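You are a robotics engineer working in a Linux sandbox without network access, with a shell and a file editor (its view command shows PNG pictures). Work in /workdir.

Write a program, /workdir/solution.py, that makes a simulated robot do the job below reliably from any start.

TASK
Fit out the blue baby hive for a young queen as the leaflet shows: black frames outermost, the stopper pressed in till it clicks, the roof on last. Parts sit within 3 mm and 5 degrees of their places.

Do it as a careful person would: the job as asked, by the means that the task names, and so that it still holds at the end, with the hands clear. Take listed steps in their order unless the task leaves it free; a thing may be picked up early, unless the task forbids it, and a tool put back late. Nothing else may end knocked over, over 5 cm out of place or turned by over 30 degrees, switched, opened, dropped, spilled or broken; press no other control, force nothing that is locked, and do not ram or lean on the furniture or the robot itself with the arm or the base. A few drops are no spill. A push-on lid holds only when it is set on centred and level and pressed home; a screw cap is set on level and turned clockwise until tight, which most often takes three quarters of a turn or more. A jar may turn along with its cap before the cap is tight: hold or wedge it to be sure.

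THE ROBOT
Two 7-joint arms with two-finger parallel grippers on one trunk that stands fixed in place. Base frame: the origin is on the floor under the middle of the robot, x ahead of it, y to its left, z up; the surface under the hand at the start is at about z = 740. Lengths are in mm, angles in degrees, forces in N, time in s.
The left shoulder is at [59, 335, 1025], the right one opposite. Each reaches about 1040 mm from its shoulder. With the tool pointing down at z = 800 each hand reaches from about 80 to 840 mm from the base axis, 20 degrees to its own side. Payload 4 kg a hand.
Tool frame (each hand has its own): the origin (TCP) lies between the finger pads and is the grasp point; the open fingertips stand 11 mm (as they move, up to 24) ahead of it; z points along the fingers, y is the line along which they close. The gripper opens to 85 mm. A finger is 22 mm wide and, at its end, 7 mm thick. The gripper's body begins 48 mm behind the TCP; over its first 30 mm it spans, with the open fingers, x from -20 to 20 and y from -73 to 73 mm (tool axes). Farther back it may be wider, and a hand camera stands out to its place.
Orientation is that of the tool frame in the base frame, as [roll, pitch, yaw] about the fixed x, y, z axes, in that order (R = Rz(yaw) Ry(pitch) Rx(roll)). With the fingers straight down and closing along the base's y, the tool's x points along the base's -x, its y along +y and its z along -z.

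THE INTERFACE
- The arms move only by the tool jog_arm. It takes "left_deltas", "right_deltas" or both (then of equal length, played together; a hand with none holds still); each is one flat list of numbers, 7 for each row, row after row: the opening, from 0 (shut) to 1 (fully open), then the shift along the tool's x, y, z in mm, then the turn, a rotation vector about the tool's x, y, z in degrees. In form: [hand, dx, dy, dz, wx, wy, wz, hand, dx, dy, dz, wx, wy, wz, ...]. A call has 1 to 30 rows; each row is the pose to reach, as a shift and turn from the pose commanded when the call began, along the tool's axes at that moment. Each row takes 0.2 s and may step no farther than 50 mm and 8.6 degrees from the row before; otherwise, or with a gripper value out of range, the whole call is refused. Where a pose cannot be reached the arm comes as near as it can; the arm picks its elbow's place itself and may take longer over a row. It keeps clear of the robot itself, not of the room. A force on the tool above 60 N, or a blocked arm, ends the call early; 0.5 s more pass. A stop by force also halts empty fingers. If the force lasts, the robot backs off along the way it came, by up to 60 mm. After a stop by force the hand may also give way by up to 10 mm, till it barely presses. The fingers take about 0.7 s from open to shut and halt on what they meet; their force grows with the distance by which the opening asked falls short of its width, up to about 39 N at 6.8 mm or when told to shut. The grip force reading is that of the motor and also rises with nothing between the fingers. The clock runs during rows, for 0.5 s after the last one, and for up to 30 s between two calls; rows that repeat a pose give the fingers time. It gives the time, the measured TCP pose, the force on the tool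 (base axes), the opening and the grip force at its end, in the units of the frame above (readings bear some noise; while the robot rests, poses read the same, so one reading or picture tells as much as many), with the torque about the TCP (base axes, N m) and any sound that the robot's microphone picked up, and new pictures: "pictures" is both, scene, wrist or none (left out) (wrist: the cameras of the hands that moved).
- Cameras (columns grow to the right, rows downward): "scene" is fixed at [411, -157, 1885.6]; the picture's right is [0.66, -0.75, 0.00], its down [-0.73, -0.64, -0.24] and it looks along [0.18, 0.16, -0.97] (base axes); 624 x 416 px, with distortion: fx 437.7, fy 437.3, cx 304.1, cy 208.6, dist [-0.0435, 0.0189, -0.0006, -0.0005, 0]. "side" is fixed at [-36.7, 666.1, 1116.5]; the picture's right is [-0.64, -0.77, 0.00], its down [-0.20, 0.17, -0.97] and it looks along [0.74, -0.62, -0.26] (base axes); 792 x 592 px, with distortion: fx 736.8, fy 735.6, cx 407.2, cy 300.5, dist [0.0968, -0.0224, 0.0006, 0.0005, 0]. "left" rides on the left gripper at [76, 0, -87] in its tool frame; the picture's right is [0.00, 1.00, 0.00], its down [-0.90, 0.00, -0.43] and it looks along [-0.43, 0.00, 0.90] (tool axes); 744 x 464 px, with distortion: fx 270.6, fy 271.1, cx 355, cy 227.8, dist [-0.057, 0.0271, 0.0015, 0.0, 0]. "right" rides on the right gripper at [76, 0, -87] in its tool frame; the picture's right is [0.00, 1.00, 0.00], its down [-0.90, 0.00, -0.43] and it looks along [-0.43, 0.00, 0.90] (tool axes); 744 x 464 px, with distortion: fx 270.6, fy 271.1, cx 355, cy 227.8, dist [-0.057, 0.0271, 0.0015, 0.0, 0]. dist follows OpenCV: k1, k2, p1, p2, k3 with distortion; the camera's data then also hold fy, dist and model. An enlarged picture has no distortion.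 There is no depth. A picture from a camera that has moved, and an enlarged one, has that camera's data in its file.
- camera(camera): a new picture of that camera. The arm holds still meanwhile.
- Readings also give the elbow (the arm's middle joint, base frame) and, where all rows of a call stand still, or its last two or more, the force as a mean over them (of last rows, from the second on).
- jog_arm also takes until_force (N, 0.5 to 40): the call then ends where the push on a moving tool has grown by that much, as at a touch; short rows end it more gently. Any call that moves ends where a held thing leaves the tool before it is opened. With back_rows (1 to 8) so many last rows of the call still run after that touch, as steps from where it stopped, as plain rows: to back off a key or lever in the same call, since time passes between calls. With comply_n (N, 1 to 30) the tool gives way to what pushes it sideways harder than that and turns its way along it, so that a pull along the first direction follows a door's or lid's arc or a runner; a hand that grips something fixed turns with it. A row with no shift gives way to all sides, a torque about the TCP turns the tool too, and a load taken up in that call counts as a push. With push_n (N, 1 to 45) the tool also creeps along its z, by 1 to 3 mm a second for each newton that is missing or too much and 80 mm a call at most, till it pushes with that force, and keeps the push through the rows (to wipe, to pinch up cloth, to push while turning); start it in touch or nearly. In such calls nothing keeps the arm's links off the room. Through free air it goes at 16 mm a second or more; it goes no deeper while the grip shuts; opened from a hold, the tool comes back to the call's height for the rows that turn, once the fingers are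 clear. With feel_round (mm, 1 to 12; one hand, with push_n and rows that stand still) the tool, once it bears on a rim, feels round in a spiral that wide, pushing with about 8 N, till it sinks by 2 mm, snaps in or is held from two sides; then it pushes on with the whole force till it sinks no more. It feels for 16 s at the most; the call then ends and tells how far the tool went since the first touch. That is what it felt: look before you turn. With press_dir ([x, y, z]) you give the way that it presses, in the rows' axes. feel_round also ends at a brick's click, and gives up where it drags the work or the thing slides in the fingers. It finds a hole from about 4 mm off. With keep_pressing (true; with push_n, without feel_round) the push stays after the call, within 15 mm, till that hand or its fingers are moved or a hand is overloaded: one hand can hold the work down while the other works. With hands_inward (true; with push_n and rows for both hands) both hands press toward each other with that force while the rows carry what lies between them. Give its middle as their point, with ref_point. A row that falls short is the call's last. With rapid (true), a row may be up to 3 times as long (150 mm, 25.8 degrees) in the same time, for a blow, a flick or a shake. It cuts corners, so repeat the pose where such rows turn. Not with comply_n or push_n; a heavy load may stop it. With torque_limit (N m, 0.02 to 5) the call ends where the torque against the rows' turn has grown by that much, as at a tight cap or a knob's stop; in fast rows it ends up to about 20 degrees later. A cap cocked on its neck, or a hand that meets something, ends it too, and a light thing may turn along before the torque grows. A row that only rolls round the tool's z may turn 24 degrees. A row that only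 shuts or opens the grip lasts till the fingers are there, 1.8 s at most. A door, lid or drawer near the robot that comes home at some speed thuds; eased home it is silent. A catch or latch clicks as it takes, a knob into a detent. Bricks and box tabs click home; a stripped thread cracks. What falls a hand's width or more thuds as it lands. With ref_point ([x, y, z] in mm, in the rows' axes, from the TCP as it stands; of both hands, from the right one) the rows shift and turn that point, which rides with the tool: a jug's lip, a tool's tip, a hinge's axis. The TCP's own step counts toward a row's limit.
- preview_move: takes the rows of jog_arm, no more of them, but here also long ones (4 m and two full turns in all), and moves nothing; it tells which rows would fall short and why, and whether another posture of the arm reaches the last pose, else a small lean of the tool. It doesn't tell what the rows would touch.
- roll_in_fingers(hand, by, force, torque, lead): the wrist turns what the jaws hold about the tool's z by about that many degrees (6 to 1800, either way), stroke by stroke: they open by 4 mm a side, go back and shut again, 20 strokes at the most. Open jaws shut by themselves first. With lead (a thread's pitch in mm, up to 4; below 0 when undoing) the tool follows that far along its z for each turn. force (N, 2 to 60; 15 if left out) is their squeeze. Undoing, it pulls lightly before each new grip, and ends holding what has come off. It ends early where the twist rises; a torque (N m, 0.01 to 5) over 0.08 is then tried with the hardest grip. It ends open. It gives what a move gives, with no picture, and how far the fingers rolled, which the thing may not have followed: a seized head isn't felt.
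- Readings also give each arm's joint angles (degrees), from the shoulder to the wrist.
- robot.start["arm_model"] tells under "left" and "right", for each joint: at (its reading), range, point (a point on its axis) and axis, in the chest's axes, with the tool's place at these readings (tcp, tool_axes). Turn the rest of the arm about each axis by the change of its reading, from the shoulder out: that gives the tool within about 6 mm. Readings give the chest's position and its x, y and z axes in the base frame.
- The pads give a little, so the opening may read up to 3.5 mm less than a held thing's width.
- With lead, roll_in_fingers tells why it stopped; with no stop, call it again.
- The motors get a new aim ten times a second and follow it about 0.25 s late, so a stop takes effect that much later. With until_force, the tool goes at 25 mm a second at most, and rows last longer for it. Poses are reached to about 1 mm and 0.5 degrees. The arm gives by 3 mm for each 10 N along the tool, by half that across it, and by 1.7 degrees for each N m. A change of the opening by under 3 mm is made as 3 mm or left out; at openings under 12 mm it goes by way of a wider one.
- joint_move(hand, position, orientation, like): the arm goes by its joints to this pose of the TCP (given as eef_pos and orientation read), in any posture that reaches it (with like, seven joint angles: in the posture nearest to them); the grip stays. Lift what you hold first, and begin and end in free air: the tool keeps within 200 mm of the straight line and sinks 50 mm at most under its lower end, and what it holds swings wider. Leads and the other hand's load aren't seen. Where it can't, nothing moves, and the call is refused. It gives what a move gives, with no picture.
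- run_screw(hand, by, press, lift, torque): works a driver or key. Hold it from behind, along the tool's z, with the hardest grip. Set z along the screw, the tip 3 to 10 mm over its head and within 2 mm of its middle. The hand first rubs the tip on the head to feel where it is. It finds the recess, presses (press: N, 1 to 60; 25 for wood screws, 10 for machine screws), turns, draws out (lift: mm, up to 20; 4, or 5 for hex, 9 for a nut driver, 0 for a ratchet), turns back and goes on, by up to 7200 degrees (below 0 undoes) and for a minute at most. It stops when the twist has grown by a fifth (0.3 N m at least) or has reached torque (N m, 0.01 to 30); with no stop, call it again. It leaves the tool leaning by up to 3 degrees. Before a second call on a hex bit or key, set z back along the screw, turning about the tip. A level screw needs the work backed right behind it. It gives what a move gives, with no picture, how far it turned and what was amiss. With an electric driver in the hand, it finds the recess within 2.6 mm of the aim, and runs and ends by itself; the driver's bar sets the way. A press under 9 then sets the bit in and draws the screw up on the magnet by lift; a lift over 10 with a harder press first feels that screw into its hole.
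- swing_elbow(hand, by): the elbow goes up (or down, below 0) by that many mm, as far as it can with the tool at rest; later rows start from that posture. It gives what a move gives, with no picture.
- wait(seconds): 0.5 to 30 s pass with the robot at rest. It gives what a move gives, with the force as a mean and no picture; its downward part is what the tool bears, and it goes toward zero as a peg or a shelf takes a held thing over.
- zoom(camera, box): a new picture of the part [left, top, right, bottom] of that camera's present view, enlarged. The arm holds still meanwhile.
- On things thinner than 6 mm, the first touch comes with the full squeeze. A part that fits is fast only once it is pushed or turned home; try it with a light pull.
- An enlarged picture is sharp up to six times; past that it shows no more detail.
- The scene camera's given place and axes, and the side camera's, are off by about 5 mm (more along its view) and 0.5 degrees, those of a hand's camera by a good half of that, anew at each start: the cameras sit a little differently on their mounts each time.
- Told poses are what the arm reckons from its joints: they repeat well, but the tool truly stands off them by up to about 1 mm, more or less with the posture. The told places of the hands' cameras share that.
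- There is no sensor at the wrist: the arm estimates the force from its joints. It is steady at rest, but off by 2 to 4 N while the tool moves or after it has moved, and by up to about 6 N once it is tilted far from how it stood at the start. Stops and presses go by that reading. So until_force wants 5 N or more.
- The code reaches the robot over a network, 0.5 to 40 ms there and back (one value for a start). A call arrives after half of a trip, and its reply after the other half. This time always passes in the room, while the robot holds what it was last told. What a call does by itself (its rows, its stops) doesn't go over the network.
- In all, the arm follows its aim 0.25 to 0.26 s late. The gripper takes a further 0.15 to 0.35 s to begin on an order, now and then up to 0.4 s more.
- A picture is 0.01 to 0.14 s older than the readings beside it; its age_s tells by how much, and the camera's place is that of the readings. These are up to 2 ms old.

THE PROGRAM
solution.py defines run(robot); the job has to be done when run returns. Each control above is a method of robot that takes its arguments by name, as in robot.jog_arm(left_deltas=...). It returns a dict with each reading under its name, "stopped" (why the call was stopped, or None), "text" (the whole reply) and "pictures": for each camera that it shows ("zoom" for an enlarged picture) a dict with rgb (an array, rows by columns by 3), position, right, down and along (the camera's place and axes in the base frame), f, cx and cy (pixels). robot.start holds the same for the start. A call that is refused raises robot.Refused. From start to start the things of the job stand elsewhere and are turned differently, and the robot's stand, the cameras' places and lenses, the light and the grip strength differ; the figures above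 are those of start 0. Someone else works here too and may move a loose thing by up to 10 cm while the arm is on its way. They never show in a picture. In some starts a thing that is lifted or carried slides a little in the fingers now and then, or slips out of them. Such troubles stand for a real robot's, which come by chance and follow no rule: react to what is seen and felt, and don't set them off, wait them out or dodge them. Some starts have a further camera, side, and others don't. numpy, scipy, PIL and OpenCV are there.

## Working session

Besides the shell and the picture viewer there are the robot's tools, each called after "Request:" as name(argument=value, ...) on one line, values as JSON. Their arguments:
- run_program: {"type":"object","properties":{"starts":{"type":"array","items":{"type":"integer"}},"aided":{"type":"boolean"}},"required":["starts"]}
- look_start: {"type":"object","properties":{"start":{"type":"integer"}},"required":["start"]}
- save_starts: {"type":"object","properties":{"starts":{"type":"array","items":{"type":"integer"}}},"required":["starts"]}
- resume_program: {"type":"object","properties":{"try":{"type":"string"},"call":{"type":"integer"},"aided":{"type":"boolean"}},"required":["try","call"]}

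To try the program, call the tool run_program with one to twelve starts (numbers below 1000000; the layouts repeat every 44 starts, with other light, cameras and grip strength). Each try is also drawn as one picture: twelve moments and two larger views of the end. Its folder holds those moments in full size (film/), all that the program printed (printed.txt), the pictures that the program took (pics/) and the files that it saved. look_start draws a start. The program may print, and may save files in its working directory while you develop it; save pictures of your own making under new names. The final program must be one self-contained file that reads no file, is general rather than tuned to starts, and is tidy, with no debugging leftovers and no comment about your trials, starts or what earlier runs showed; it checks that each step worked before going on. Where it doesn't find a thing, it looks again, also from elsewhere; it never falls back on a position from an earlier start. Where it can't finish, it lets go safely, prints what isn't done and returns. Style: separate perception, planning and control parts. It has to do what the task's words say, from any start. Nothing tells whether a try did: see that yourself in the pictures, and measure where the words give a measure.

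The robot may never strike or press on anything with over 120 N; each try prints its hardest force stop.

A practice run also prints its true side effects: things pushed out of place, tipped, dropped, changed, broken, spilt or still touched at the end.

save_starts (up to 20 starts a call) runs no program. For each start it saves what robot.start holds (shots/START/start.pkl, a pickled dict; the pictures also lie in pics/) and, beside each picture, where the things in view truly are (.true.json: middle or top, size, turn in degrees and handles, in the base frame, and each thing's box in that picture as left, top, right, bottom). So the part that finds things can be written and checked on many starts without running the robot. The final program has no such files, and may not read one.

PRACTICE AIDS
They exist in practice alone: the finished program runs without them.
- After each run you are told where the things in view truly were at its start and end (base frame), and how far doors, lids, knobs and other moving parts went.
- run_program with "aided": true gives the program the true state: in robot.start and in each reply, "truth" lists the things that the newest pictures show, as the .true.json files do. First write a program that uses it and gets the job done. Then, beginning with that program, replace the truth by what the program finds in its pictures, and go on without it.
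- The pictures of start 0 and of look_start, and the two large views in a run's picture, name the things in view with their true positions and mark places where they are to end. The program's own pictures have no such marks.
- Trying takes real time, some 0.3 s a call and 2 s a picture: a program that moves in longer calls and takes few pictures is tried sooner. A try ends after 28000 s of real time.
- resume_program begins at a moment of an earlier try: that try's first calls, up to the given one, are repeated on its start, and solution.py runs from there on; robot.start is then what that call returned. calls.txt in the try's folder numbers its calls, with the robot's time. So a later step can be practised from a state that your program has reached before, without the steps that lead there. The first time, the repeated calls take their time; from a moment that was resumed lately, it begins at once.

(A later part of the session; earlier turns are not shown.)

```bash
cd /workdir; cat src/d_vision.py src/e_hunt.py
```

```text
# ======================================================================
# Perception
# ======================================================================

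# Ranges of log(red / green), log(blue / green) and brightness.
COLOURS = {
    "blue": ((-1.4, -0.1), (-0.08, 0.8), (15, 255)),
    "green": ((-2.5, -0.25), (-2.0, -0.1), (5, 255)),
    "red": ((0.65, 3.0), (-1.2, 0.4), (30, 255)),
    "orange": ((0.42, 1.1), (-3.0, -0.3), (45, 255)),
    "yellow": ((0.0, 0.4), (-3.0, -0.85), (45, 255)),
    "brown": ((0.3, 1.2), (-1.4, -0.05), (20, 220)),
    "wood": ((0.08, 0.55), (-1.5, -0.25), (45, 255)),
    "cream": ((-0.1, 0.2), (-0.6, 0.04), (60, 255)),
    "white": ((-0.16, 0.18), (-0.28, 0.12), (70, 255)),
    "grey": ((-0.14, 0.16), (-0.16, 0.16), (55, 255)),
    "black": ((-0.45, 0.65), (-0.7, 0.55), (0, 100)),
}
COLOUR_TABLE = (96, 58, 11)

# How far a pose may be off, along and about the thing's x, y and z.
STANDING = (4.0, 4.0, 1.0, 1.5, 1.5, 4.0)
ROUGHLY = (4.0, 4.0, 4.0, 1.0, 1.0, 4.0)
SETTLED = (2.0, 2.0, 2.5, 1.5, 1.5, 2.0)
SEATED = (1.0, 1.0, 0.3, 0.7, 0.7, 1.5)
NUDGED = (1.5, 1.5, 0.5, 0.15, 0.15, 0.7)
SHOVED = (8.0, 8.0, 0.5, 0.15, 0.15, 4.0)
FALLEN = (2.5, 2.5, 2.5, 4.0, 4.0, 4.0)


def colour_match(rgb, colour):
    """How well pixels fit a named colour, from 0 to 1."""
    logs = np.log(np.asarray(rgb, np.float32) + 8)
    values = (logs[..., 0] - logs[..., 1], logs[..., 2] - logs[..., 1], rgb.max(-1))
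    miss = sum((np.maximum(np.maximum(low - value, value - high), 0) / scale) ** 2
               for value, (low, high), scale in zip(values, COLOURS[colour], (0.07, 0.1, 25)))
    return np.exp(-miss)


def camera_pose(picture):
    axes = np.c_[picture["right"], picture["down"], picture["along"]]
    return pose(nearest_rotation(axes), picture["position"])


class View:
    """An undistorted picture, its camera's pose, and the grippers as they stood."""

    def __init__(self, picture, correction, grippers):
        self.image = picture["rgb"].astype(np.float32)
        self.size = np.array(self.image.shape[1::-1])
        self.told = camera_pose(picture)
        self.pose = self.told @ correction
        self.focal = picture["f"]
        self.principal = np.array([picture["cx"], picture["cy"]])
        self.grippers = grippers

    @property
    def eye(self):
        return self.pose[:3, 3]

    def pixels(self, local):
        return local[..., :2] / np.maximum(local[..., 2:], 1.0) * self.focal + self.principal

    def project(self, points):
        return self.pixels(apply(inv(self.pose), points))

    def sample(self, pixels):
        return cv2.remap(self.image, pixels.astype(np.float32), None, cv2.INTER_LINEAR,
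                         borderMode=cv2.BORDER_REPLICATE)

    def sees(self, points, things):
        """Which points lie in the picture with none of the things before them."""
        local = apply(inv(self.pose), points)
        pixels = self.pixels(local)
        seen = (local[:, 2] > 20) & (pixels > 4).all(1) & (pixels < self.size - 5).all(1)
        for thing in list(things) + self.grippers:
            index, back = np.flatnonzero(seen), inv(thing.pose)
            skin = -1.0 if thing in self.grippers else 0.15
            seen[index] = ~thing.shape.hides(apply(back, points[index]), apply(back, self.eye), skin)
        return seen


class Outline:
    """The edges of one thing that one view should show."""

    def __init__(self, view, thing, others, most=700):
        self.view, self.thing = view, thing
        shape = thing.shape
        rays = unit(apply(inv(thing.pose), view.eye) - shape.edge)
        first, second = (rays * shape.first).sum(1), (rays * shape.second).sum(1)
        border = (first * second < 0) & ~shape.concave
        crease = (np.minimum(first, second) > 0.08) & shape.sharp & ~shape.concave
        across = abs((rays * shape.tangent).sum(1)) < 0.97
        index = np.flatnonzero((border | crease | shape.concave) & across)
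        blockers = [thing] + [other for other in others if other is not thing]
        index = index[view.sees(thing.points(shape.edge[index]), blockers)]
        self.length = len(index) * shape.spacing
        if len(index) > most:
            index = index[np.linspace(0, len(index) - 1, most).astype(int)]
        self.points, self.tangents = shape.edge[index], shape.tangent[index]
        self.outward = unit(shape.first + shape.second)[index]
        self.colours = np.where(border[index], shape.edge_colour[index], "")
        bevel = (shape.first * shape.second).sum(1) > 0.5
        weights = np.where(shape.concave | bevel, 0.25, 0.6)
        self.weights = np.where(border | shape.drawn, 1.0, weights)[index]

    def linearise(self):
        """Projects the points; finds how they move along their normals in the picture."""
        view = self.view
        to_camera = inv(view.pose) @ self.thing.pose
        local = apply(to_camera, self.points)
        self.pixels = view.pixels(local)
        along = unit(view.pixels(apply(to_camera, self.points + 0.1 * self.tangents)) - self.pixels)
        normals = along[:, ::-1] * (-1, 1)
        outward = view.pixels(apply(to_camera, self.points + 0.1 * self.outward)) - self.pixels
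        self.normals = normals * np.where((normals * outward).sum(1) < 0, -1, 1)[:, None]
        depth = local[:, 2:]
        slope = np.c_[self.normals, -(self.normals * local[:, :2]).sum(1, keepdims=True) / depth]
        slope *= view.focal / depth
        own = slope @ to_camera[:3, :3]
        arms = self.points - self.thing.shape.centre
        self.jacobian = np.c_[own, np.radians(np.cross(arms, own))]
        self.scale = view.focal / np.median(depth)

    def scan(self, reach):
        """Strength and exact offset of the picture's edges within reach pixels of each point."""
        offsets = np.arange(-reach - 4, reach + 5.0)
        line = self.pixels[:, None] + offsets[:, None] * self.normals[:, None]
        along = self.normals[:, None, ::-1] * (-1, 1)
        profile = sum(self.view.sample(line + step * along) for step in (-2.4, -1.2, 0, 1.2, 2.4)) / 5
        slope = np.linalg.norm(profile[:, 4:-2] - profile[:, 2:-4], axis=2)
        before, here, after = slope[:, :-2], slope[:, 1:-1], slope[:, 2:]
        contrast = here / (profile[:, 4:-4].mean(2) + 45)
        strength = np.where((here >= before) & (here > after), contrast ** 2 / (contrast ** 2 + 0.008), 0)
        for colour in set(self.colours) - {""}:
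            rows = self.colours == colour
            strength[rows] *= 0.35 + 0.65 * colour_match(profile[rows, 1:-7], colour)
        exact = 0.5 * (before - after) / np.minimum(before - 2 * here + after, -1e-6)
        return strength, offsets[4:-4] + np.clip(exact, -0.5, 0.5)

    def nearest(self, millimetres):
        """Strength and offset of the most likely edge near each point, and the reach used."""
        reach = max(2, round(millimetres * self.scale))
        strength, offsets = self.scan(reach)
        best = (strength * np.exp(-(offsets / reach) ** 2)).argmax(1)
        rows = np.arange(len(best))
        return strength[rows, best], offsets[rows, best], reach


def outlines(views, thing, others, most=700):
    found = [Outline(view, thing, others, most) for view in views]
    return [outline for outline in found if len(outline.points) >= 4]


def nudge(thing, twist):
    """Shifts a thing along its own axes and turns it about its middle."""
    middle = shift(*thing.shape.centre)
    thing.pose = thing.pose @ middle @ from_twist(twist) @ inv(middle)


def snap(views, thing, others, spread, crowd=1500):
    """Moves a thing, by up to about twice the spread, to where its edges fit best."""
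    spread = np.asarray(spread, float)
    parts = outlines(views, thing, others, most=220)
    if not parts:
        return
    scans = []
    for part in parts:
        part.linearise()
        reach = int(np.clip(2.2 * np.linalg.norm(part.jacobian * spread, axis=1).max(), 4, 110))
        scans.append((part.scan(reach)[0].astype(np.float32), reach))
    total = sum(part.weights.sum() for part in parts)
    random = np.random.default_rng(1)
    tries = random.normal(size=(crowd, 6))
    tries[0] = 0
    extent = max(spread[:3].max(), np.radians(spread[3:].max()) * thing.shape.radius * 0.6)
    for share in (0.3, 0.2, 0.13, 0.08, 0.05):
        score = -0.006 * (tries ** 2).sum(1)
        for part, (strength, reach) in zip(parts, scans):
            blur = max(0.8, share * extent * part.scale)
            table = cv2.dilate(strength, np.ones((1, 2 * round(blur * 0.7) + 1), np.uint8))
            table = cv2.GaussianBlur(table, (2 * round(2 * blur) + 1, 1), 0.7 * blur)
            table = np.pad(table, ((0, 0), (1, 1)))
            columns = np.rint((tries * spread) @ part.jacobian.T).astype(int) + reach + 1
            score += table[np.arange(len(table)), np.clip(columns, 0, 2 * reach + 2)] @ part.weights / total
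        best = tries[np.argsort(-score)[:crowd // 30]]
        tries = np.repeat(best, 30, axis=0) + share * random.normal(size=(30 * len(best), 6))
        tries[::30] = best
    nudge(thing, best[0] * spread)


def refine(views, thing, others, spread):
    """Least squares fit of a thing to the edges close to its own."""
    parts = outlines(views, thing, others)
    prior, moved = 1 / np.square(spread), np.zeros(6)
    for millimetres in (1.5, 1.2, 1.0, 0.8, 0.8):
        normal, gradient = np.diag(prior), -prior * moved
        for part in parts:
            part.linearise()
            strength, offsets, reach = part.nearest(millimetres)
            weights = 0.6 * part.weights * strength / (1 + (offsets / max(0.7, reach / 3.5)) ** 2) ** 2
            normal += part.jacobian.T @ (part.jacobian * weights[:, None])
            gradient += part.jacobian.T @ (weights * offsets)
        step = np.linalg.solve(normal, gradient)
        moved += step
        nudge(thing, step)


@dataclass
class Evidence:
    """How well a thing's pose is borne out: by edges, by colour, and by how many mm of edge."""
    edges: float
    colour: float
    length: float

    @property
    def score(self):
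        return self.edges * (0.25 + 0.75 * self.colour) * min(1.0, self.length / 60)

    @property
    def identifies(self):
        """Whether it tells the thing from others of its shape."""
        return self.edges > 0.42 and self.colour > 0.5 and self.length > 30

    @property
    def confirms(self):
        """Whether it is enough for a thing that is known to be there."""
        return self.identifies or self.edges > 0.62 and self.colour > 0.2 and self.length > 60


def face_colours(views, thing, others):
    """The pixels that show a thing's faces, under the name of each face's colour."""
    points, colours = thing.points(thing.shape.face), thing.shape.face_colour
    for view in views:
        seen = view.sees(points, [thing] + [other for other in others if other is not thing])
        for colour in set(colours[seen]):
            yield colour, view.sample(view.project(points[seen & (colours == colour)])[None])[0]


def evidence(views, thing, others):
    parts = outlines(views, thing, others)
    found = total = 0.0
    for part in parts:
        part.linearise()
        strength, offsets, _ = part.nearest(1.0)
        found += part.weights @ (strength * (abs(offsets) < max(1.1, 0.55 * part.scale)))
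        total += part.weights.sum()
    matches = [match for colour, rgb in face_colours(views, thing, others) if colour
               for match in colour_match(rgb, colour)]
    return Evidence(found / max(total, 1e-9), float(np.mean(matches)) if matches else 1.0,
                    sum(part.length for part in parts))


def fit(views, thing, others, *spreads):
    """Fits one thing at its present pose and within each spread round it; keeps the best."""
    start, trials = thing.pose, []
    for spread in (None, *spreads):
        thing.pose = start
        if spread is not None:
            snap(views, thing, others, spread)
            snap(views, thing, others, np.minimum(spread, (1.5, 1.5, 1.5, 2, 2, 2)))
        refine(views, thing, others, spreads[0] if spread is None else spread)
        trials.append((evidence(views, thing, others), thing.pose))
    proof, thing.pose = max(trials, key=lambda trial: trial[0].score)
    return proof


def edge_directions(image):
    """Cosine and sine of twice the direction across a picture's edges; zero where it is flat."""
    level = image.mean(2, keepdims=True) + 45
    dx, dy = (cv2.Sobel(image, cv2.CV_32F, *order) / level / 4 for order in ((1, 0), (0, 1)))
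    xx, yy, xy = (dx * dx).sum(2), (dy * dy).sum(2), (dx * dy).sum(2)
    return [part / (xx + yy + 0.02) for part in (xx - yy, 2 * xy)]


class PlanView:
    """A view redrawn as seen from straight above, true at one height."""

    STEP = 2.0

    def __init__(self, view, height, region):
        (x0, x1), (y0, y1) = region
        xs, ys = np.arange(x0, x1, self.STEP), np.arange(y0, y1, self.STEP)
        self.grid = np.stack([*np.meshgrid(xs, ys), np.full((len(ys), len(xs)), height)], -1)
        coarse = self.grid[::4, ::4]
        seen = view.sees(coarse.reshape(-1, 3), []).reshape(coarse.shape[:2]).astype(np.float32)
        self.seen = cv2.resize(seen, (len(xs), len(ys)))
        self.image = view.sample(view.project(self.grid))
        self.edges = [self.seen * part for part in edge_directions(self.image)]

    def correlate(self, image, points, weights):
        cells = np.rint(points[:, :2] / self.STEP).astype(int)
        half = abs(cells).max() + 1
        kernel = np.zeros((2 * half + 1, 2 * half + 1), np.float32)
        np.add.at(kernel, (cells[:, 1] + half, cells[:, 0] + half), weights)
        return cv2.filter2D(image, -1, kernel / len(points), borderType=cv2.BORDER_CONSTANT)


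def top_pattern(shape, rest):
    """Edges and face points at the height that shows most of a resting shape from above."""
    eye = apply(inv(rest), UP * 1e4)
    edge, tangent = apply(rest, shape.edge), shape.tangent @ rest[:3, :3].T
    shown = ~shape.hides(shape.edge, eye, -0.0) | ~shape.hides(apply(inv(rest), edge + UP), eye)
    shown &= shape.sharp & (abs(tangent[:, 2]) < 0.6)
    heights = edge[shown, 2]
    height = max(heights, key=lambda z: (abs(heights - z) < 2).sum() + z / 2)
    shown &= abs(edge[:, 2] - height) < 4
    low, high = edge[shown].min(0), edge[shown].max(0)
    cells = np.random.default_rng(2).uniform(low, high, (1500, 3))
    cells[:, 2] = height - 1
    local = apply(inv(rest), cells)
    inside = (shape.distance(local) < 0) & (shape.distance(apply(inv(rest), cells + 6 * UP)) > 0)
    colours = list(shape.edge_colour[shown])
    return height, edge[shown], tangent[shown], cells[inside], max(set(colours), key=colours.count)


def candidates(view, shape, rest, region, yaw_range, count):
    """Likely poses of a shape that rests as given, shifted and turned within a region."""
    height, edge, tangent, face, colour = top_pattern(shape, rest)
    plan = PlanView(view, height, region)
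    coloured = (colour_match(plan.image, colour) * plan.seen).astype(np.float32)
    edges = [cv2.GaussianBlur(part, (0, 0), 0.9) for part in plan.edges]
    span = np.linalg.norm(edge[:, :2], axis=1).max()
    best, best_yaw = np.zeros(plan.seen.shape), np.zeros(plan.seen.shape)
    for yaw in np.arange(0, yaw_range, min(12.0, np.degrees(4.0 / span))):
        points = apply(turn("z", yaw), edge)
        doubled = 2 * (np.arctan2(tangent[:, 1], tangent[:, 0]) + np.radians(yaw + 90))
        score = (plan.correlate(edges[0], points, np.cos(doubled))
                 + plan.correlate(edges[1], points, np.sin(doubled)))
        score = np.maximum(score + 0.1, 0) * (0.1 + plan.correlate(coloured, apply(turn("z", yaw), face), 1))
        best_yaw[score > best] = yaw
        best = np.maximum(best, score)
    poses = []
    for _ in range(count):
        row, column = np.unravel_index(best.argmax(), best.shape)
        poses.append(upright(*plan.grid[row, column, :2], 0, best_yaw[row, column]) @ rest)
        best[max(row - 4, 0):row + 5, max(column - 4, 0):column + 5] = 0
    return poses


def best_match(views, thing, guesses, others, spread):
    """The pose near one of the guesses that the views bear out best, or None."""
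    trials = [thing.at(guess) for guess in guesses]
    others = [other for other in others if other is not thing]
    scored = [(fit(views, trial, others, spread), trial) for trial in trials]
    for proof, trial in sorted(scored, key=lambda pair: -pair[0].score):
        if proof.identifies and not overlaps(trial, others):
            return trial.pose
    return None


def mount_error(sightings, hive):
    """How a hand camera sits off its told place, from the hive as seen in several views.

    A sighting is the camera's told pose and the hive's pose in that camera. Also sets the hive.
    """
    middle, start = shift(*hive.shape.centre), hive.pose

    def hive_pose(values):
        level = upright(*start[:2, 3], TABLE_Z, yaw_of(start))
        return level @ from_twist(values[6:])

    def residuals(values):
        back = inv(hive_pose(values) @ middle)
        misses = [to_twist(back @ told @ from_twist(values[:6]) @ seen @ middle)
                  / (0.6, 0.6, 0.6, 0.2, 0.2, 0.2) for told, seen in sightings]
        return np.r_[np.ravel(misses), values / (2.5, 2.5, 3.5, 0.3, 0.3, 0.3, 50, 50, 0.7, 0.1, 0.1, 20)]

    values = least_squares(residuals, np.zeros(12), loss="soft_l1").x
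    hive.pose = hive_pose(values)
    return from_twist(values[:6])


def colour_bins(rgb):
    """The cell of each pixel in a table of two colour ratios and brightness."""
    logs = np.log(np.asarray(rgb, np.float32) + 8)
    values = ((logs[..., 0] - logs[..., 1] + 2.4) / 0.05, (logs[..., 2] - logs[..., 1] + 3.0) / 0.07,
              (logs.max(-1) - 2.0) / 0.35)
    return np.ravel_multi_index([value.astype(int) for value in values], COLOUR_TABLE, mode="clip")


def colour_shares(bins, blur):
    """How often each cell of the colour table is met, smoothed."""
    counts = np.bincount(bins, minlength=np.prod(COLOUR_TABLE)).reshape(COLOUR_TABLE)
    return gaussian_filter(counts / max(len(bins), 1), blur, mode="nearest").ravel()


class Backdrop:
    """A view at half its size, with the known thing that each pixel shows and its depth."""

    FAR = 2000.0

    def __init__(self, view, things):
        self.view = view
        image = cv2.pyrDown(view.image)
        self.bins, self.edges = colour_bins(image), np.dstack(edge_directions(image))
        grid = np.stack(np.meshgrid(*(np.arange(1.0, size, 4) for size in view.size)), -1)
        rays = np.dstack([(grid - view.principal) / view.focal, np.ones(grid.shape[:2])])
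        far = apply(view.pose, self.FAR * rays.reshape(-1, 3))
        fronts = np.array([np.zeros(len(far))] + [
            thing.shape.front(apply(inv(thing.pose), far), apply(inv(thing.pose), view.eye), -0.5)
            for thing in things + view.grippers])
        self.labels, self.depth = (
            cv2.resize(layer.reshape(grid.shape[:2]).astype(np.float32), image.shape[1::-1],
                       interpolation=cv2.INTER_NEAREST)
            for layer in (fronts.argmax(0), self.FAR * (1 - fronts.max(0))))
        self.depth[[0, -1]] = self.depth[:, [0, -1]] = 0

    def cells(self, local):
        """The pixel of each point (camera axes, along axis 1), and whether it lies in the open."""
        rows, columns = self.depth.shape
        depth = np.maximum(local[:, 2], 1)
        scale = np.float32(self.view.focal / 2) / depth
        x, y = (np.clip(local[:, axis] * scale + np.float32(self.view.principal[axis] / 2 + 0.5),
                        0, size - 1).astype(np.int32) for axis, size in enumerate((columns, rows)))
        cells = y * columns + x
        return cells, depth < self.depth.ravel()[cells] + 2


class Hunt:
    """The search for a part that may lie in any pose.

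    A pose scores by covering pixels that look more like the part than like what is known
    to be there, and by laying its outline along edges. Poses are rotations and middles.
    """

    def __init__(self, views, thing, others, palette):
        self.thing, self.random = thing, np.random.default_rng(3)
        self.backdrops = [Backdrop(view, others) for view in views]
        self._sample(thing.shape, list(palette))
        own = np.array([colour_shares(np.concatenate(bins), (1.0, 1.0, 1.5)) for bins in palette.values()])
        bins = np.concatenate([backdrop.bins.ravel() for backdrop in self.backdrops])
        labels = np.concatenate([backdrop.labels.ravel() for backdrop in self.backdrops])
        usual = np.zeros(len(bins))
        for label in np.unique(labels):
            region = labels == label
            usual[region] = colour_shares(bins[region], (1.0, 1.0, 1.0))[bins[region]]
        gains = np.clip(np.log((own[:, bins] + 2e-5) / (usual + 2e-5)) / 2, -1, 1).astype(np.float32)
        self.gains = np.split(gains, len(views), axis=1)

    def _sample(self, shape, colours):
        """Picks points on faces and edges, and weighs them for each direction of view."""
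        faces = np.flatnonzero(np.isin(shape.face_colour, colours))[:160]
        edges = np.flatnonzero(~shape.concave | shape.drawn)
        edges = edges[self.random.permutation(len(edges))[:200]]
        self.classes = np.array([colours.index(colour) for colour in shape.face_colour[faces]])
        self.faces, self.edges = ((points - shape.centre).T.astype(np.float32)
                                  for points in (shape.face[faces], shape.edge[edges]))
        self.tangents = shape.tangent[edges].T.astype(np.float32)
        self.directions = unit(self.random.normal(size=(400, 3)))
        self.face_weights, self.edge_weights = [], []
        for direction in self.directions:
            eye = shape.centre + 400 * direction
            facing = np.maximum(shape.face_normal[faces] @ direction, 0)
            first, second = shape.first[edges] @ direction, shape.second[edges] @ direction
            kind = np.where(first * second < 0, 1.0, 0.4 * shape.sharp[edges] + 0.7 * shape.drawn[edges])
            foreshortening = np.linalg.norm(np.cross(shape.tangent[edges], direction), axis=1)
            self.face_weights.append(facing * ~shape.hides(shape.face[faces], eye))
            self.edge_weights.append(kind * foreshortening * ~shape.hides(shape.edge[edges], eye))
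        self.face_weights, self.edge_weights = (
            np.float32(weights / np.sum(weights, 1).mean())
            for weights in (self.face_weights, self.edge_weights))

    def score(self, rotations, middles, blur=None):
        """Scores poses by colour and, given a blur in mm, by edges too."""
        total = np.zeros(len(middles))
        for backdrop, gains in zip(self.backdrops, self.gains):
            back = inv(backdrop.view.pose)
            turns, places = np.float32(back[:3, :3] @ rotations), np.float32(apply(back, middles))
            towards_eye = -np.einsum("mij,mi->mj", turns, unit(places))
            aspect = (towards_eye @ self.directions.T).argmax(1)
            cells, seen = backdrop.cells(turns @ self.faces + places[:, :, None])
            total += (gains[self.classes, cells] * seen * self.face_weights[aspect]).sum(1)
            if blur is None:
                continue
            pixels = max(0.6, blur * backdrop.view.focal / 2 / np.median(places[:, 2]))
            edges = cv2.GaussianBlur(backdrop.edges, (0, 0), pixels).reshape(-1, 2) * pixels ** 0.5
            local, along = turns @ self.edges + places[:, :, None], turns @ self.tangents
            cells, seen = backdrop.cells(local)
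            x, y = (along[:, axis] * local[:, 2] - along[:, 2] * local[:, axis] for axis in (0, 1))
            match = (edges[cells, 0] * (y * y - x * x) - edges[cells, 1] * 2 * x * y) / (x * x + y * y + 1)
            total += 2 * ((match - 0.08) * seen * self.edge_weights[aspect]).sum(1)
        return total / len(self.backdrops)

    def _above_table(self, rotations, middles):
        shape = self.thing.shape
        feet = middles[:, 2] + (rotations[:, 2] @ (shape.corners - shape.centre).T).min(1)
        return middles + np.outer(np.maximum(TABLE_Z - feet, 0), UP)

    def _seeds(self, low, high, count):
        """Random poses round the points of a box that have the part's colours in the views."""
        points = self.random.uniform(low, high, (200000, 3))
        votes = np.zeros(len(points))
        for backdrop, gains in zip(self.backdrops, self.gains):
            cells, seen = backdrop.cells(apply(inv(backdrop.view.pose), points))
            votes += gains.max(0)[cells] * seen
        chances = np.exp(8 * votes / len(self.backdrops))
        points = points[self.random.choice(len(points), count, p=chances / chances.sum())]
        rotations = Rotation.random(count, random_state=self.random).as_matrix()
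        level = np.c_[self.random.normal(0, 0.12, (count // 4, 2)), self.random.uniform(0, 7, count // 4)]
        rotations[:count // 4] = Rotation.from_euler("xyz", level).as_matrix()
        within = self.faces.T[self.random.integers(self.faces.shape[1], size=count)]
        return rotations, self._above_table(rotations, points - 0.7 * np.einsum("mij,mj->mi", rotations, within))

    def _climb(self, rotations, middles, reaches, brood=24):
        """Improves each pose on its own by random changes of the given sizes in mm."""
        rows = np.arange(len(middles)) * brood
        for reach in reaches:
            changes = self.random.normal(size=(len(rows) * brood, 6)) * reach
            changes *= self.random.random(changes.shape) < 0.6
            changes[rows] = 0
            turns = Rotation.from_rotvec(changes[:, 3:] * 1.6 / self.thing.shape.radius).as_matrix()
            rotations = np.repeat(rotations, brood, axis=0) @ turns
            middles = self._above_table(rotations, np.repeat(middles, brood, axis=0) + changes[:, :3])
            scores = self.score(rotations, middles, blur=reach / 2)
            best = rows + scores.reshape(-1, brood).argmax(1)
            rotations, middles = rotations[best], middles[best]
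        order = np.argsort(-scores[best])
        return rotations[order], middles[order]

    def _distinct(self, rotations, middles, count):
        """The first poses that differ from each other."""
        twins = np.array([twin[:3, :3] for twin in self.thing.twins()])
        kept = []
        for index, (rotation, middle) in enumerate(zip(rotations, middles)):
            alike = np.einsum("kij,tij->kt", rotations[kept], rotation @ twins).max(1) > 2.85
            near = np.linalg.norm(middles[kept] - middle, axis=1) < 0.2 * self.thing.shape.radius
            if len(kept) < count and not (alike & near).any():
                kept.append(index)
        return rotations[kept], middles[kept]

    def guesses(self, low, high, count=8):
        """The most likely poses of the part within a box."""
        rotations, middles = self._seeds(low, high, 60000)
        scores = np.concatenate([self.score(rotations[first:first + 5000], middles[first:first + 5000])
                                 for first in range(0, len(middles), 5000)])
        best = np.argsort(-scores)[:2000]
        poses = self._distinct(rotations[best], middles[best], 200)
        coarse = self.thing.shape.radius / 8
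        rotations, middles = self._distinct(*self._climb(*poses, np.geomspace(coarse, coarse / 2, 8)), 40)
        flips = Rotation.create_group("O").as_matrix()
        rotations = np.r_[rotations, (rotations[:4, None] @ flips).reshape(-1, 3, 3)]
        middles = np.r_[middles, np.repeat(middles[:4], len(flips), axis=0)]
        poses = self._climb(*self._distinct(rotations, middles, 120), np.geomspace(coarse / 1.5, 1, 14))
        return [pose(rotation, middle - rotation @ self.thing.shape.centre)
                for rotation, middle in zip(*self._distinct(*poses, count))]

    def rate(self, thing):
        return self.score(thing.pose[None, :3, :3], thing.middle()[None], blur=0.5)[0]
```

```bash
cd /workdir; cat src/f_scene.py src/g_plan.py
```

```text
class Scene:
    """The things of the job, and which of them rest on which."""

    def __init__(self):
        self.hive = Thing("hive", HIVE)
        self.board = Thing("comb board", COMB_BOARD)
        self.excluder = Thing("queen excluder", EXCLUDER, symmetry=180)
        self.feeder = Thing("feeder", FEEDER, symmetry=180)
        self.fondants = [Thing("fondant block", FONDANT, symmetry=180, reversible=True)
                         for _ in range(2)]
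        self.black_frames = [Thing("black frame", BLACK_FRAME, symmetry=180) for _ in range(2)]
        self.comb_frames = [Thing("comb frame", COMB_FRAME, symmetry=180) for _ in range(3)]
        self.entrance = Thing("entrance slide", ENTRANCE_SLIDE)
        self.vent = Thing("vent slide", VENT_SLIDE)
        self.cover = Thing("inner cover", COVER)
        self.stopper = Thing("stopper", STOPPER, symmetry=1e-3)
        self.roof = Thing("roof", ROOF, symmetry=180)
        self.inner_parts = [*self.black_frames, *self.comb_frames, self.excluder, self.feeder,
                            *self.fondants, self.entrance, self.vent]
        self.top_parts = [self.roof, self.cover, self.stopper]
        self.seats = {}
        self.last_seen = {}
        self.palettes = defaultdict(lambda: defaultdict(list))

    def known(self):
        things = [self.hive, self.board, *self.inner_parts, *self.top_parts]
        return [thing for thing in things if thing.pose is not None]

    def lose(self, thing):
        """Forgets a thing's pose, but not where to look for it."""
        if thing.pose is not None:
            self.last_seen[thing] = thing.middle()
        self.seats.pop(thing, None)
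        thing.pose = None

    def skyline(self, held):
        """The height above which a hand meets nothing; a lost part may lie on top of all others."""
        tops = [thing.box()[:, 2].max() for thing in self.known() if thing not in held]
        lost = any(thing.pose is None for thing in self.last_seen if thing is not self.board)
        return max(tops + [TABLE_Z + RIM_Z]) + (100 if lost else 25)

    def learn(self, views, thing):
        """Notes the colours that a thing has in this light."""
        for colour, rgb in face_colours(views, thing, self.known()):
            self.palettes[thing.shape][colour].append(colour_bins(rgb))

    def seat(self, part, base):
        self.seats[part] = base, inv(base.pose) @ part.pose

    def follow(self):
        """Takes the things that rest on others along with them."""
        for part, (base, relative) in self.seats.items():
            part.pose = base.pose @ relative

    def riders(self, base):
        direct = [part for part, (under, _) in self.seats.items() if under is base]
        return direct + [rider for part in direct for rider in self.riders(part)]

    def holders(self, thing):
        """The poses in which the comb board's holders would keep a thing."""
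        if self.board.pose is None:
            return []
        return [self.board.pose @ shift(*place) for place in HOLDERS.get(thing.shape, ())]

    def others(self, thing):
        """All known things but this one and those that rest on it."""
        left_out = [thing] + self.riders(thing)
        return [other for other in self.known() if other not in left_out]

    def search(self, views, thing, region, spread=STANDING):
        """Looks for a thing that stands anywhere in a region; tells whether it was found."""
        others = self.others(thing)
        found = best_match(views, thing, self.holders(thing), others, spread)
        if found is None:
            heights = (0.0,) if thing in (self.hive, self.board) else (BOARD_THICKNESS, 0.0)
            spots = [spot for view in views for spot in candidates(
                view, thing.shape, shift(z=TABLE_Z + heights[0]), region, max(thing.symmetry, 1), 4)]
            flips = (0, 180) if thing.symmetry == 360 else (0,)
            guesses = [spot @ upright(0, 0, height - heights[0], flip)
                       for spot in spots for height in heights for flip in flips]
            found = best_match(views, thing, guesses, others, spread)
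        if found is not None:
            thing.pose = found
            self.follow()
            self.learn(views, thing)
        return found is not None

    def hunt(self, views, part, low, high, hints=()):
        """Poses in which a part may lie within a box, with their evidence, the best first."""
        others = self.others(part)
        hunt = Hunt(views, part, others, self.palettes[part.shape])
        rated = []
        for guess in [*hints, *hunt.guesses(low, high)]:
            trial = part.at(guess)
            proof = fit(views, trial, others, FALLEN)
            if not overlaps(trial, others):
                rated.append((hunt.rate(trial) + 2 * proof.edges + 0.03 * trial.pose[2, 2], proof, trial))
        return [(trial, proof) for _, proof, trial in sorted(rated, key=lambda each: -each[0])]

    def confirm(self, views, thing, spread=STANDING):
        """Fits a thing near its known pose; tells whether the last view shows it there."""
        known = thing.pose
        fit(views, thing, self.known(), spread)
        seen = evidence(views[-1:], thing, self.known()).confirms
        if seen:
            self.learn(views[-1:], thing)
        else:
            thing.pose = known
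        self.follow()
        return seen

    def track(self, views, thing, *spreads, least=0.0):
        """Fits a thing near its known pose, which stays if the views don't bear out a new one."""
        trial = thing.at(thing.pose)
        proof = fit(views, trial, [other for other in self.known() if other is not thing], *spreads)
        if not proof.confirms or proof.score < least:
            return False
        thing.pose = trial.pose
        if thing in self.seats:
            self.seat(thing, self.seats[thing][0])
        self.follow()
        return True

    def settle(self, views, part, place, heights):
        """Fits a part in its place or, if it clearly stands higher, there; tells if it was seen."""
        others, seated = self.others(part), part.at(place)
        proof = fit(views, seated, others, SEATED)
        found = best_match(views, part, [shift(z=height) @ place for height in heights], others, SETTLED)
        rival = 0.0 if found is None else evidence(views, part.at(found), others).edges
        if proof.confirms and proof.edges > rival - 0.07:
            found = seated.pose
        if found is not None:
            part.pose = found
        return found is not None

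    def register(self, own, watching):
        """Finds the hive in a watching view and, if they show it well, in the working hand's own.

        The two arms reckon a little differently. Returns what takes the watcher's reckoning
        into the worker's, or None if the hive isn't seen.
        """
        if not self.track([watching], self.hive, NUDGED, SHOVED):
            return None
        watched = self.hive.pose
        if evidence(own, self.hive, self.known()).length > 900:
            self.track(own, self.hive, (1.5, 1.5, 1.5, 0.15, 0.15, 0.3), least=0.45)
        return self.hive.pose @ inv(watched)


# ======================================================================
# Planning
# ======================================================================

SHORTEST_STRETCH, LONGEST_STRETCH, FULL_STRETCH = 320.0, 715.0, 730.0
FULL_OPENING = 85.3
STEEPEST_LEAN = 68.0


def tool_turn(heading, tilt):
    """A tool with its camera on top, the fingers leaning towards the heading by the tilt."""
    return turn("z", heading) @ turn("y", -tilt) @ turn("x", 180)


class Chain:
    """The kinematics of one arm."""

    def __init__(self, model, chest):
        self.rest, self.limits = np.array(model["at"]), np.array(model["range"])
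        self.points = apply(chest, model["point"])
        self.axes = unit(np.array(model["axis"])) @ chest[:3, :3].T
        self.tool = chest @ pose(nearest_rotation(np.transpose(model["tool_axes"])), model["tcp"])
        self.shoulder, self.wrist = self.points[1], apply(inv(self.tool), self.points[5])

    def stretch(self, tool):
        """Distance from shoulder to wrist at a pose of the tool."""
        return np.linalg.norm(apply(tool, self.wrist) - self.shoulder)

    def drawn_in(self, tool):
        """A pose moved level towards the shoulder, as far as it lies out of reach."""
        x, y, z = apply(tool, self.wrist) - self.shoulder
        excess = max(0.0, np.hypot(x, y) - np.sqrt(max(FULL_STRETCH ** 2 - z ** 2, 1.0)))
        return shift(*(-excess * unit(np.array([x, y])))) @ tool

    def forward(self, angles):
        turns = Rotation.from_rotvec(self.axes * (angles - self.rest)[:, None], degrees=True)
        link, points, axes = np.eye(4), [], []
        for rotation, point, axis in zip(turns.as_matrix(), self.points, self.axes):
            points.append(apply(link, point))
            axes.append(link[:3, :3] @ axis)
            link = link @ pose(rotation, point - rotation @ point)
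        return link @ self.tool, np.array(points), np.array(axes)

    def solve(self, target, liked):
        """Joint angles for a pose of the tool, near the liked ones."""
        angles = np.array(liked, float)
        for count in range(80):
            tool, points, axes = self.forward(angles)
            error = np.r_[(target[:3, 3] - tool[:3, 3]) / 300,
                          Rotation.from_matrix(target[:3, :3] @ tool[:3, :3].T).as_rotvec()]
            jacobian = np.r_[np.cross(axes, tool[:3, 3] - points).T / 300, axes.T]
            inverse = jacobian.T @ np.linalg.inv(jacobian @ jacobian.T + 1e-3 * np.eye(6))
            step = np.degrees(inverse @ error)
            if count < 60:
                step += 0.3 * (np.eye(7) - inverse @ jacobian) @ (liked - angles)
            step *= min(1.0, 15 / max(abs(step).max(), 1e-9))
            angles = np.clip(angles + step, self.limits[:, 0] + 2, self.limits[:, 1] - 2)
        return angles


@dataclass(frozen=True, eq=False)
class Grip:
    """A way to hold a part: the tool's pose in it, its width there, and how poor the hold is.

    A soft part must not be squeezed.
    """
    tool: np.ndarray
    width: float
    cost: float = 0.0
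    soft: bool = False

    @property
    def approach_opening(self):
        return self.width + 14

    @property
    def release_opening(self):
        return max(self.width + 5, 13)

    @property
    def closings(self):
        """The openings to ask for, one after another, till the jaws hold."""
        return self.width - np.arange(0.6, 4.5, 0.3) if self.soft else [0.0]

    def centred(self, hold):
        """A part's pose in the tool, squared up and centred as the jaws do it."""
        pinch = apply(self.tool, (0, 0, finger_reach(self.width) - 5))
        level = Rotation.from_rotvec(np.cross(hold[:3, :3] @ self.tool[:3, 1], (0, 1, 0))).as_matrix()
        rotation = level @ hold[:3, :3]
        return pose(rotation, apply(hold, pinch) * (1, 0, 1) - rotation @ pinch)

    def play(self, slide, swing):
        """The spread of a held part that may slide between the pads and swing about their line."""
        across = abs(self.tool[:3, 1])
        return np.r_[0.8 * across + slide * (1 - across), swing * across + 0.8 * (1 - across)]

    def twinned(self, twin):
        return replace(self, tool=twin @ self.tool)


def top_grips(corner, width, tilts=(40, 35, 45, 30, 50), heading=90.0, soft=False):
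    """Grips from above with the pads' lowest corner at a point, the best tilt first."""
    from_corner = shift(11, 0, -finger_reach(width))
    return [Grip(shift(*corner) @ tool_turn(heading, tilt) @ from_corner, width, 0.5 * rank, soft)
            for rank, tilt in enumerate(tilts)]


def face_grips(shape, axis, low, high, soft):
    """Grips, from all sides, on the two faces of a shape that lie at these places along an axis."""
    across, plane, width = np.eye(3)[axis], np.delete(np.eye(3), axis, axis=0), high - low
    ranges = [np.arange(first + 0.5, last, 1.5) for first, last in zip(plane @ shape.low, plane @ shape.high)]
    cells = np.array(list(product(*ranges))) @ plane

    def filled(*levels):
        return np.array([shape.distance(cells + level * across) < 0 for level in levels])

    blocked = filled(*(level for out in (0.6, 4, 8, 12) for level in (low - out, high + out))).any(0)
    faces, blocked = cells[filled(low + 0.3, high - 0.3).all(0) & ~blocked], cells[blocked]
    middle = (low + high) / 2 * across
    for angle in np.radians(np.arange(0, 360, 15) if len(faces) else []):
        ahead = (np.cos(angle), np.sin(angle)) @ plane
        rotation = np.c_[np.cross(across, ahead), across, ahead]
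        (xs, _, zs), (blocked_xs, _, blocked_zs) = (faces @ rotation).T, (blocked @ rotation).T
        best = {}
        for x, depth in product(np.arange(xs.min() - 7, xs.max() + 7, 1.0), (10, 20)):
            under = abs(xs - x) < 11
            tip = min(zs[under].min(initial=1e3) + depth,
                      blocked_zs[abs(blocked_xs - x) < 12.8].min(initial=1e3) - 2)
            under &= zs < tip
            if under.sum() < 16:
                continue
            lever = np.linalg.norm(faces[under].mean(0) + middle - shape.centre)
            cost = 600 / under.sum() + 0.1 * lever + 0.8 * abs(xs[under].mean() - x)
            key = round(x / 12), depth
            best[key] = min(best.get(key, (np.inf,)), (cost, x, tip))
        for (cost, x, tip), roll in product(set(best.values()), (0, 180)):
            tool = pose(rotation, middle) @ shift(x, 0, tip - finger_reach(width)) @ turn("z", roll)
            yield Grip(tool, width, cost, soft)


@lru_cache(maxsize=None)
def any_grips(shape, soft):
    """Grips on all pairs of opposite faces that fit between the jaws, the best first."""
    bodies = [solid.corners for solid in shape.solids] + [shape.corners]
    spans = {(axis, corners[:, axis].min(), corners[:, axis].max())
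             for corners in bodies for axis in range(3) if np.ptp(corners[:, axis]) <= 72}
    grips = [grip for span in sorted(spans) for grip in face_grips(shape, *span, soft)]
    return sorted(grips, key=lambda grip: grip.cost)


@dataclass(eq=False)
class Step:
    """One line of the leaflet, with the grips that can set the part in its place.

    Gates are offsets from the place at which the part is aligned on its way there.
    """
    part: Thing
    grips: list
    base: Thing
    place: np.ndarray
    gates: tuple

    def target(self, offset=(0.0, 0.0, 0.0)):
        return self.base.pose @ shift(*offset) @ self.place

    def within(self, tolerance):
        """Whether the part's middle is within so many mm and degrees of its place."""
        middle = shift(*self.part.shape.centre)
        return any(np.less(gap(self.target() @ middle, self.part.pose @ twin @ middle), tolerance).all()
                   for twin in self.part.twins())


def leaflet(scene):
    """The steps of the job, in their order."""
    def over(*heights):
        return tuple((0.0, 0.0, height) for height in heights)

    hive, black = scene.hive, scene.black_frames
    steps = [Step(scene.excluder, top_grips((0, 0, 80), 4), hive, shift(74.2, 0, 10), over(130, 111)),
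             Step(scene.feeder, top_grips((-4, 0, 84), 6, (40, 45, 35, 50), 0), hive,
                  shift(99.5, 0, 10), ((-3, 0, 130), (-3, 0, 111), (-0.5, 0, 56)))]
    steps += [Step(fondant, top_grips((0, 0, 60), 21, soft=True), scene.feeder, shift(0, 22 * side, 3),
                   ((-1, 3 * side, 127), (0, side, 73)))
              for fondant, side in zip(scene.fondants, (1, -1))]
    steps += [Step(frame, top_grips((0, 0, 74), 18), hive, shift(x, 0, 21.8), over(118, 24))
              for frame, x in zip([black[0], *scene.comb_frames, black[1]], NOTCH_X)]
    steps += [Step(slide, top_grips((0, -23, 37), 12, (40, 35, 45, 30, 50, 60)), hive,
                   shift(x, -65.4, 12), ((0, -12, 128), (0, -4, 41), (0, 0, 34)))
              for slide, x in zip((scene.entrance, scene.vent), both(GUIDE_X))]
    return steps + [
        Step(scene.cover, top_grips((0, 0, 7.5), 16, (35, 30, 40, 25, 45)), hive,
             shift(z=106.8), over(34, 14)),
        Step(scene.stopper, top_grips((0, 0, 8), 32, (30, 25, 35, 40, 45)), scene.cover,
             upright(FEED_HOLE_X, 0, 0.6, 35), over(34, 12)),
        Step(scene.roof, top_grips((0, 0, 41.5), 18, (10, 20, 30, 40, 50, 60), 180), hive,
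             shift(z=103), over(37, 18))]


def gripper_at(tool, opening):
    return Thing("gripper", gripper_shape(round(opening)), tool)


def raised(chain, tool, carried, height):
    """The pose over a tool's at which the things that move with it are above a height."""
    return chain.drawn_in(shift(z=max(0.0, height - min(map(lowest, carried)))) @ tool)


def release_height(tool, openings, obstacles, margin=1.2):
    """By how much a tool has to stay above a pose for its fingers to clear the obstacles."""
    for height in np.arange(0.0, 70.0):
        grippers = [gripper_at(shift(z=height) @ tool, opening) for opening in openings]
        if all(clearance(gripper, obstacles) >= margin for gripper in grippers):
            return height
    return 70.0


def strain(chain, tools, spare=0.0):
    """By how many mm the worst of some poses lies outside an arm's easy reach."""
    stretches = [chain.stretch(tool) for tool in tools]
    return max(0.0, spare + max(max(stretches) - LONGEST_STRETCH, SHORTEST_STRETCH - min(stretches)))


def easiest_grip(chain, grips, poses, obstacles):
    """The first grip that is clear at the first of a part's poses and reaches them all."""
    def cost(grip):
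        tools = [part_pose @ grip.tool for part_pose in poses]
        room = clearance(gripper_at(tools[0], grip.approach_opening), obstacles)
        return strain(chain, tools) + 20 * max(0.0, 2.0 - room)

    return min(grips, key=cost)


def plan_hive_pose(scene, steps, chains, origin):
    """The pose nearest to the hive's present one at which the arms reach all places.

    It stays near the hive's origin, clear of the other things and no farther back than it was.
    """
    hive, demands = scene.hive, []
    places = {step.part: step.place for step in leaflet(scene)}
    for step, chain in zip(steps, chains):
        place = places.get(step.base, np.eye(4)) @ shift(*step.gates[0]) @ step.place
        tools = [grip.tool for grip in step.grips]
        demands.append((chain, np.array([apply(place @ tool, chain.wrist) for tool in tools]),
                        np.array([chain.stretch(step.part.pose @ tool) for tool in tools])))

    def cost(trial):
        needs = [np.maximum(np.linalg.norm(apply(trial, wrists) - chain.shoulder, axis=1), picks).min()
                 for chain, wrists, picks in demands]
        distance, angle = gap(hive.pose, trial)
        return sum(max(0.0, need - LONGEST_STRETCH) for need in needs) + 0.03 * distance + 0.08 * angle

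    fixed = [other for other in scene.others(hive) if clearance(hive, [other]) > -3]
    grasps = [gripper_at(step.part.pose @ step.grips[0].tool, step.grips[0].approach_opening)
              for step in steps]
    spaces = [(things, min(room, clearance(hive, things))) for things, room in ((fixed, 15), (grasps, 8))]
    back = max(hive.at(origin).box()[:, 0].max(), hive.box()[:, 0].max()) + 3
    offsets = [(x, y) for x, y in product(range(-40, 41, 8), repeat=2) if np.hypot(x, y) <= 40]
    trials = [shift(x, y) @ origin @ turn("z", yaw) for x, y in offsets for yaw in range(-21, 22, 3)]
    for trial in sorted([hive.pose] + trials, key=cost):
        moved = hive.at(trial)
        if moved.box()[:, 0].max() <= back and all(clearance(moved, things) >= room - 0.5
                                                   for things, room in spaces):
            return trial
    return hive.pose
```

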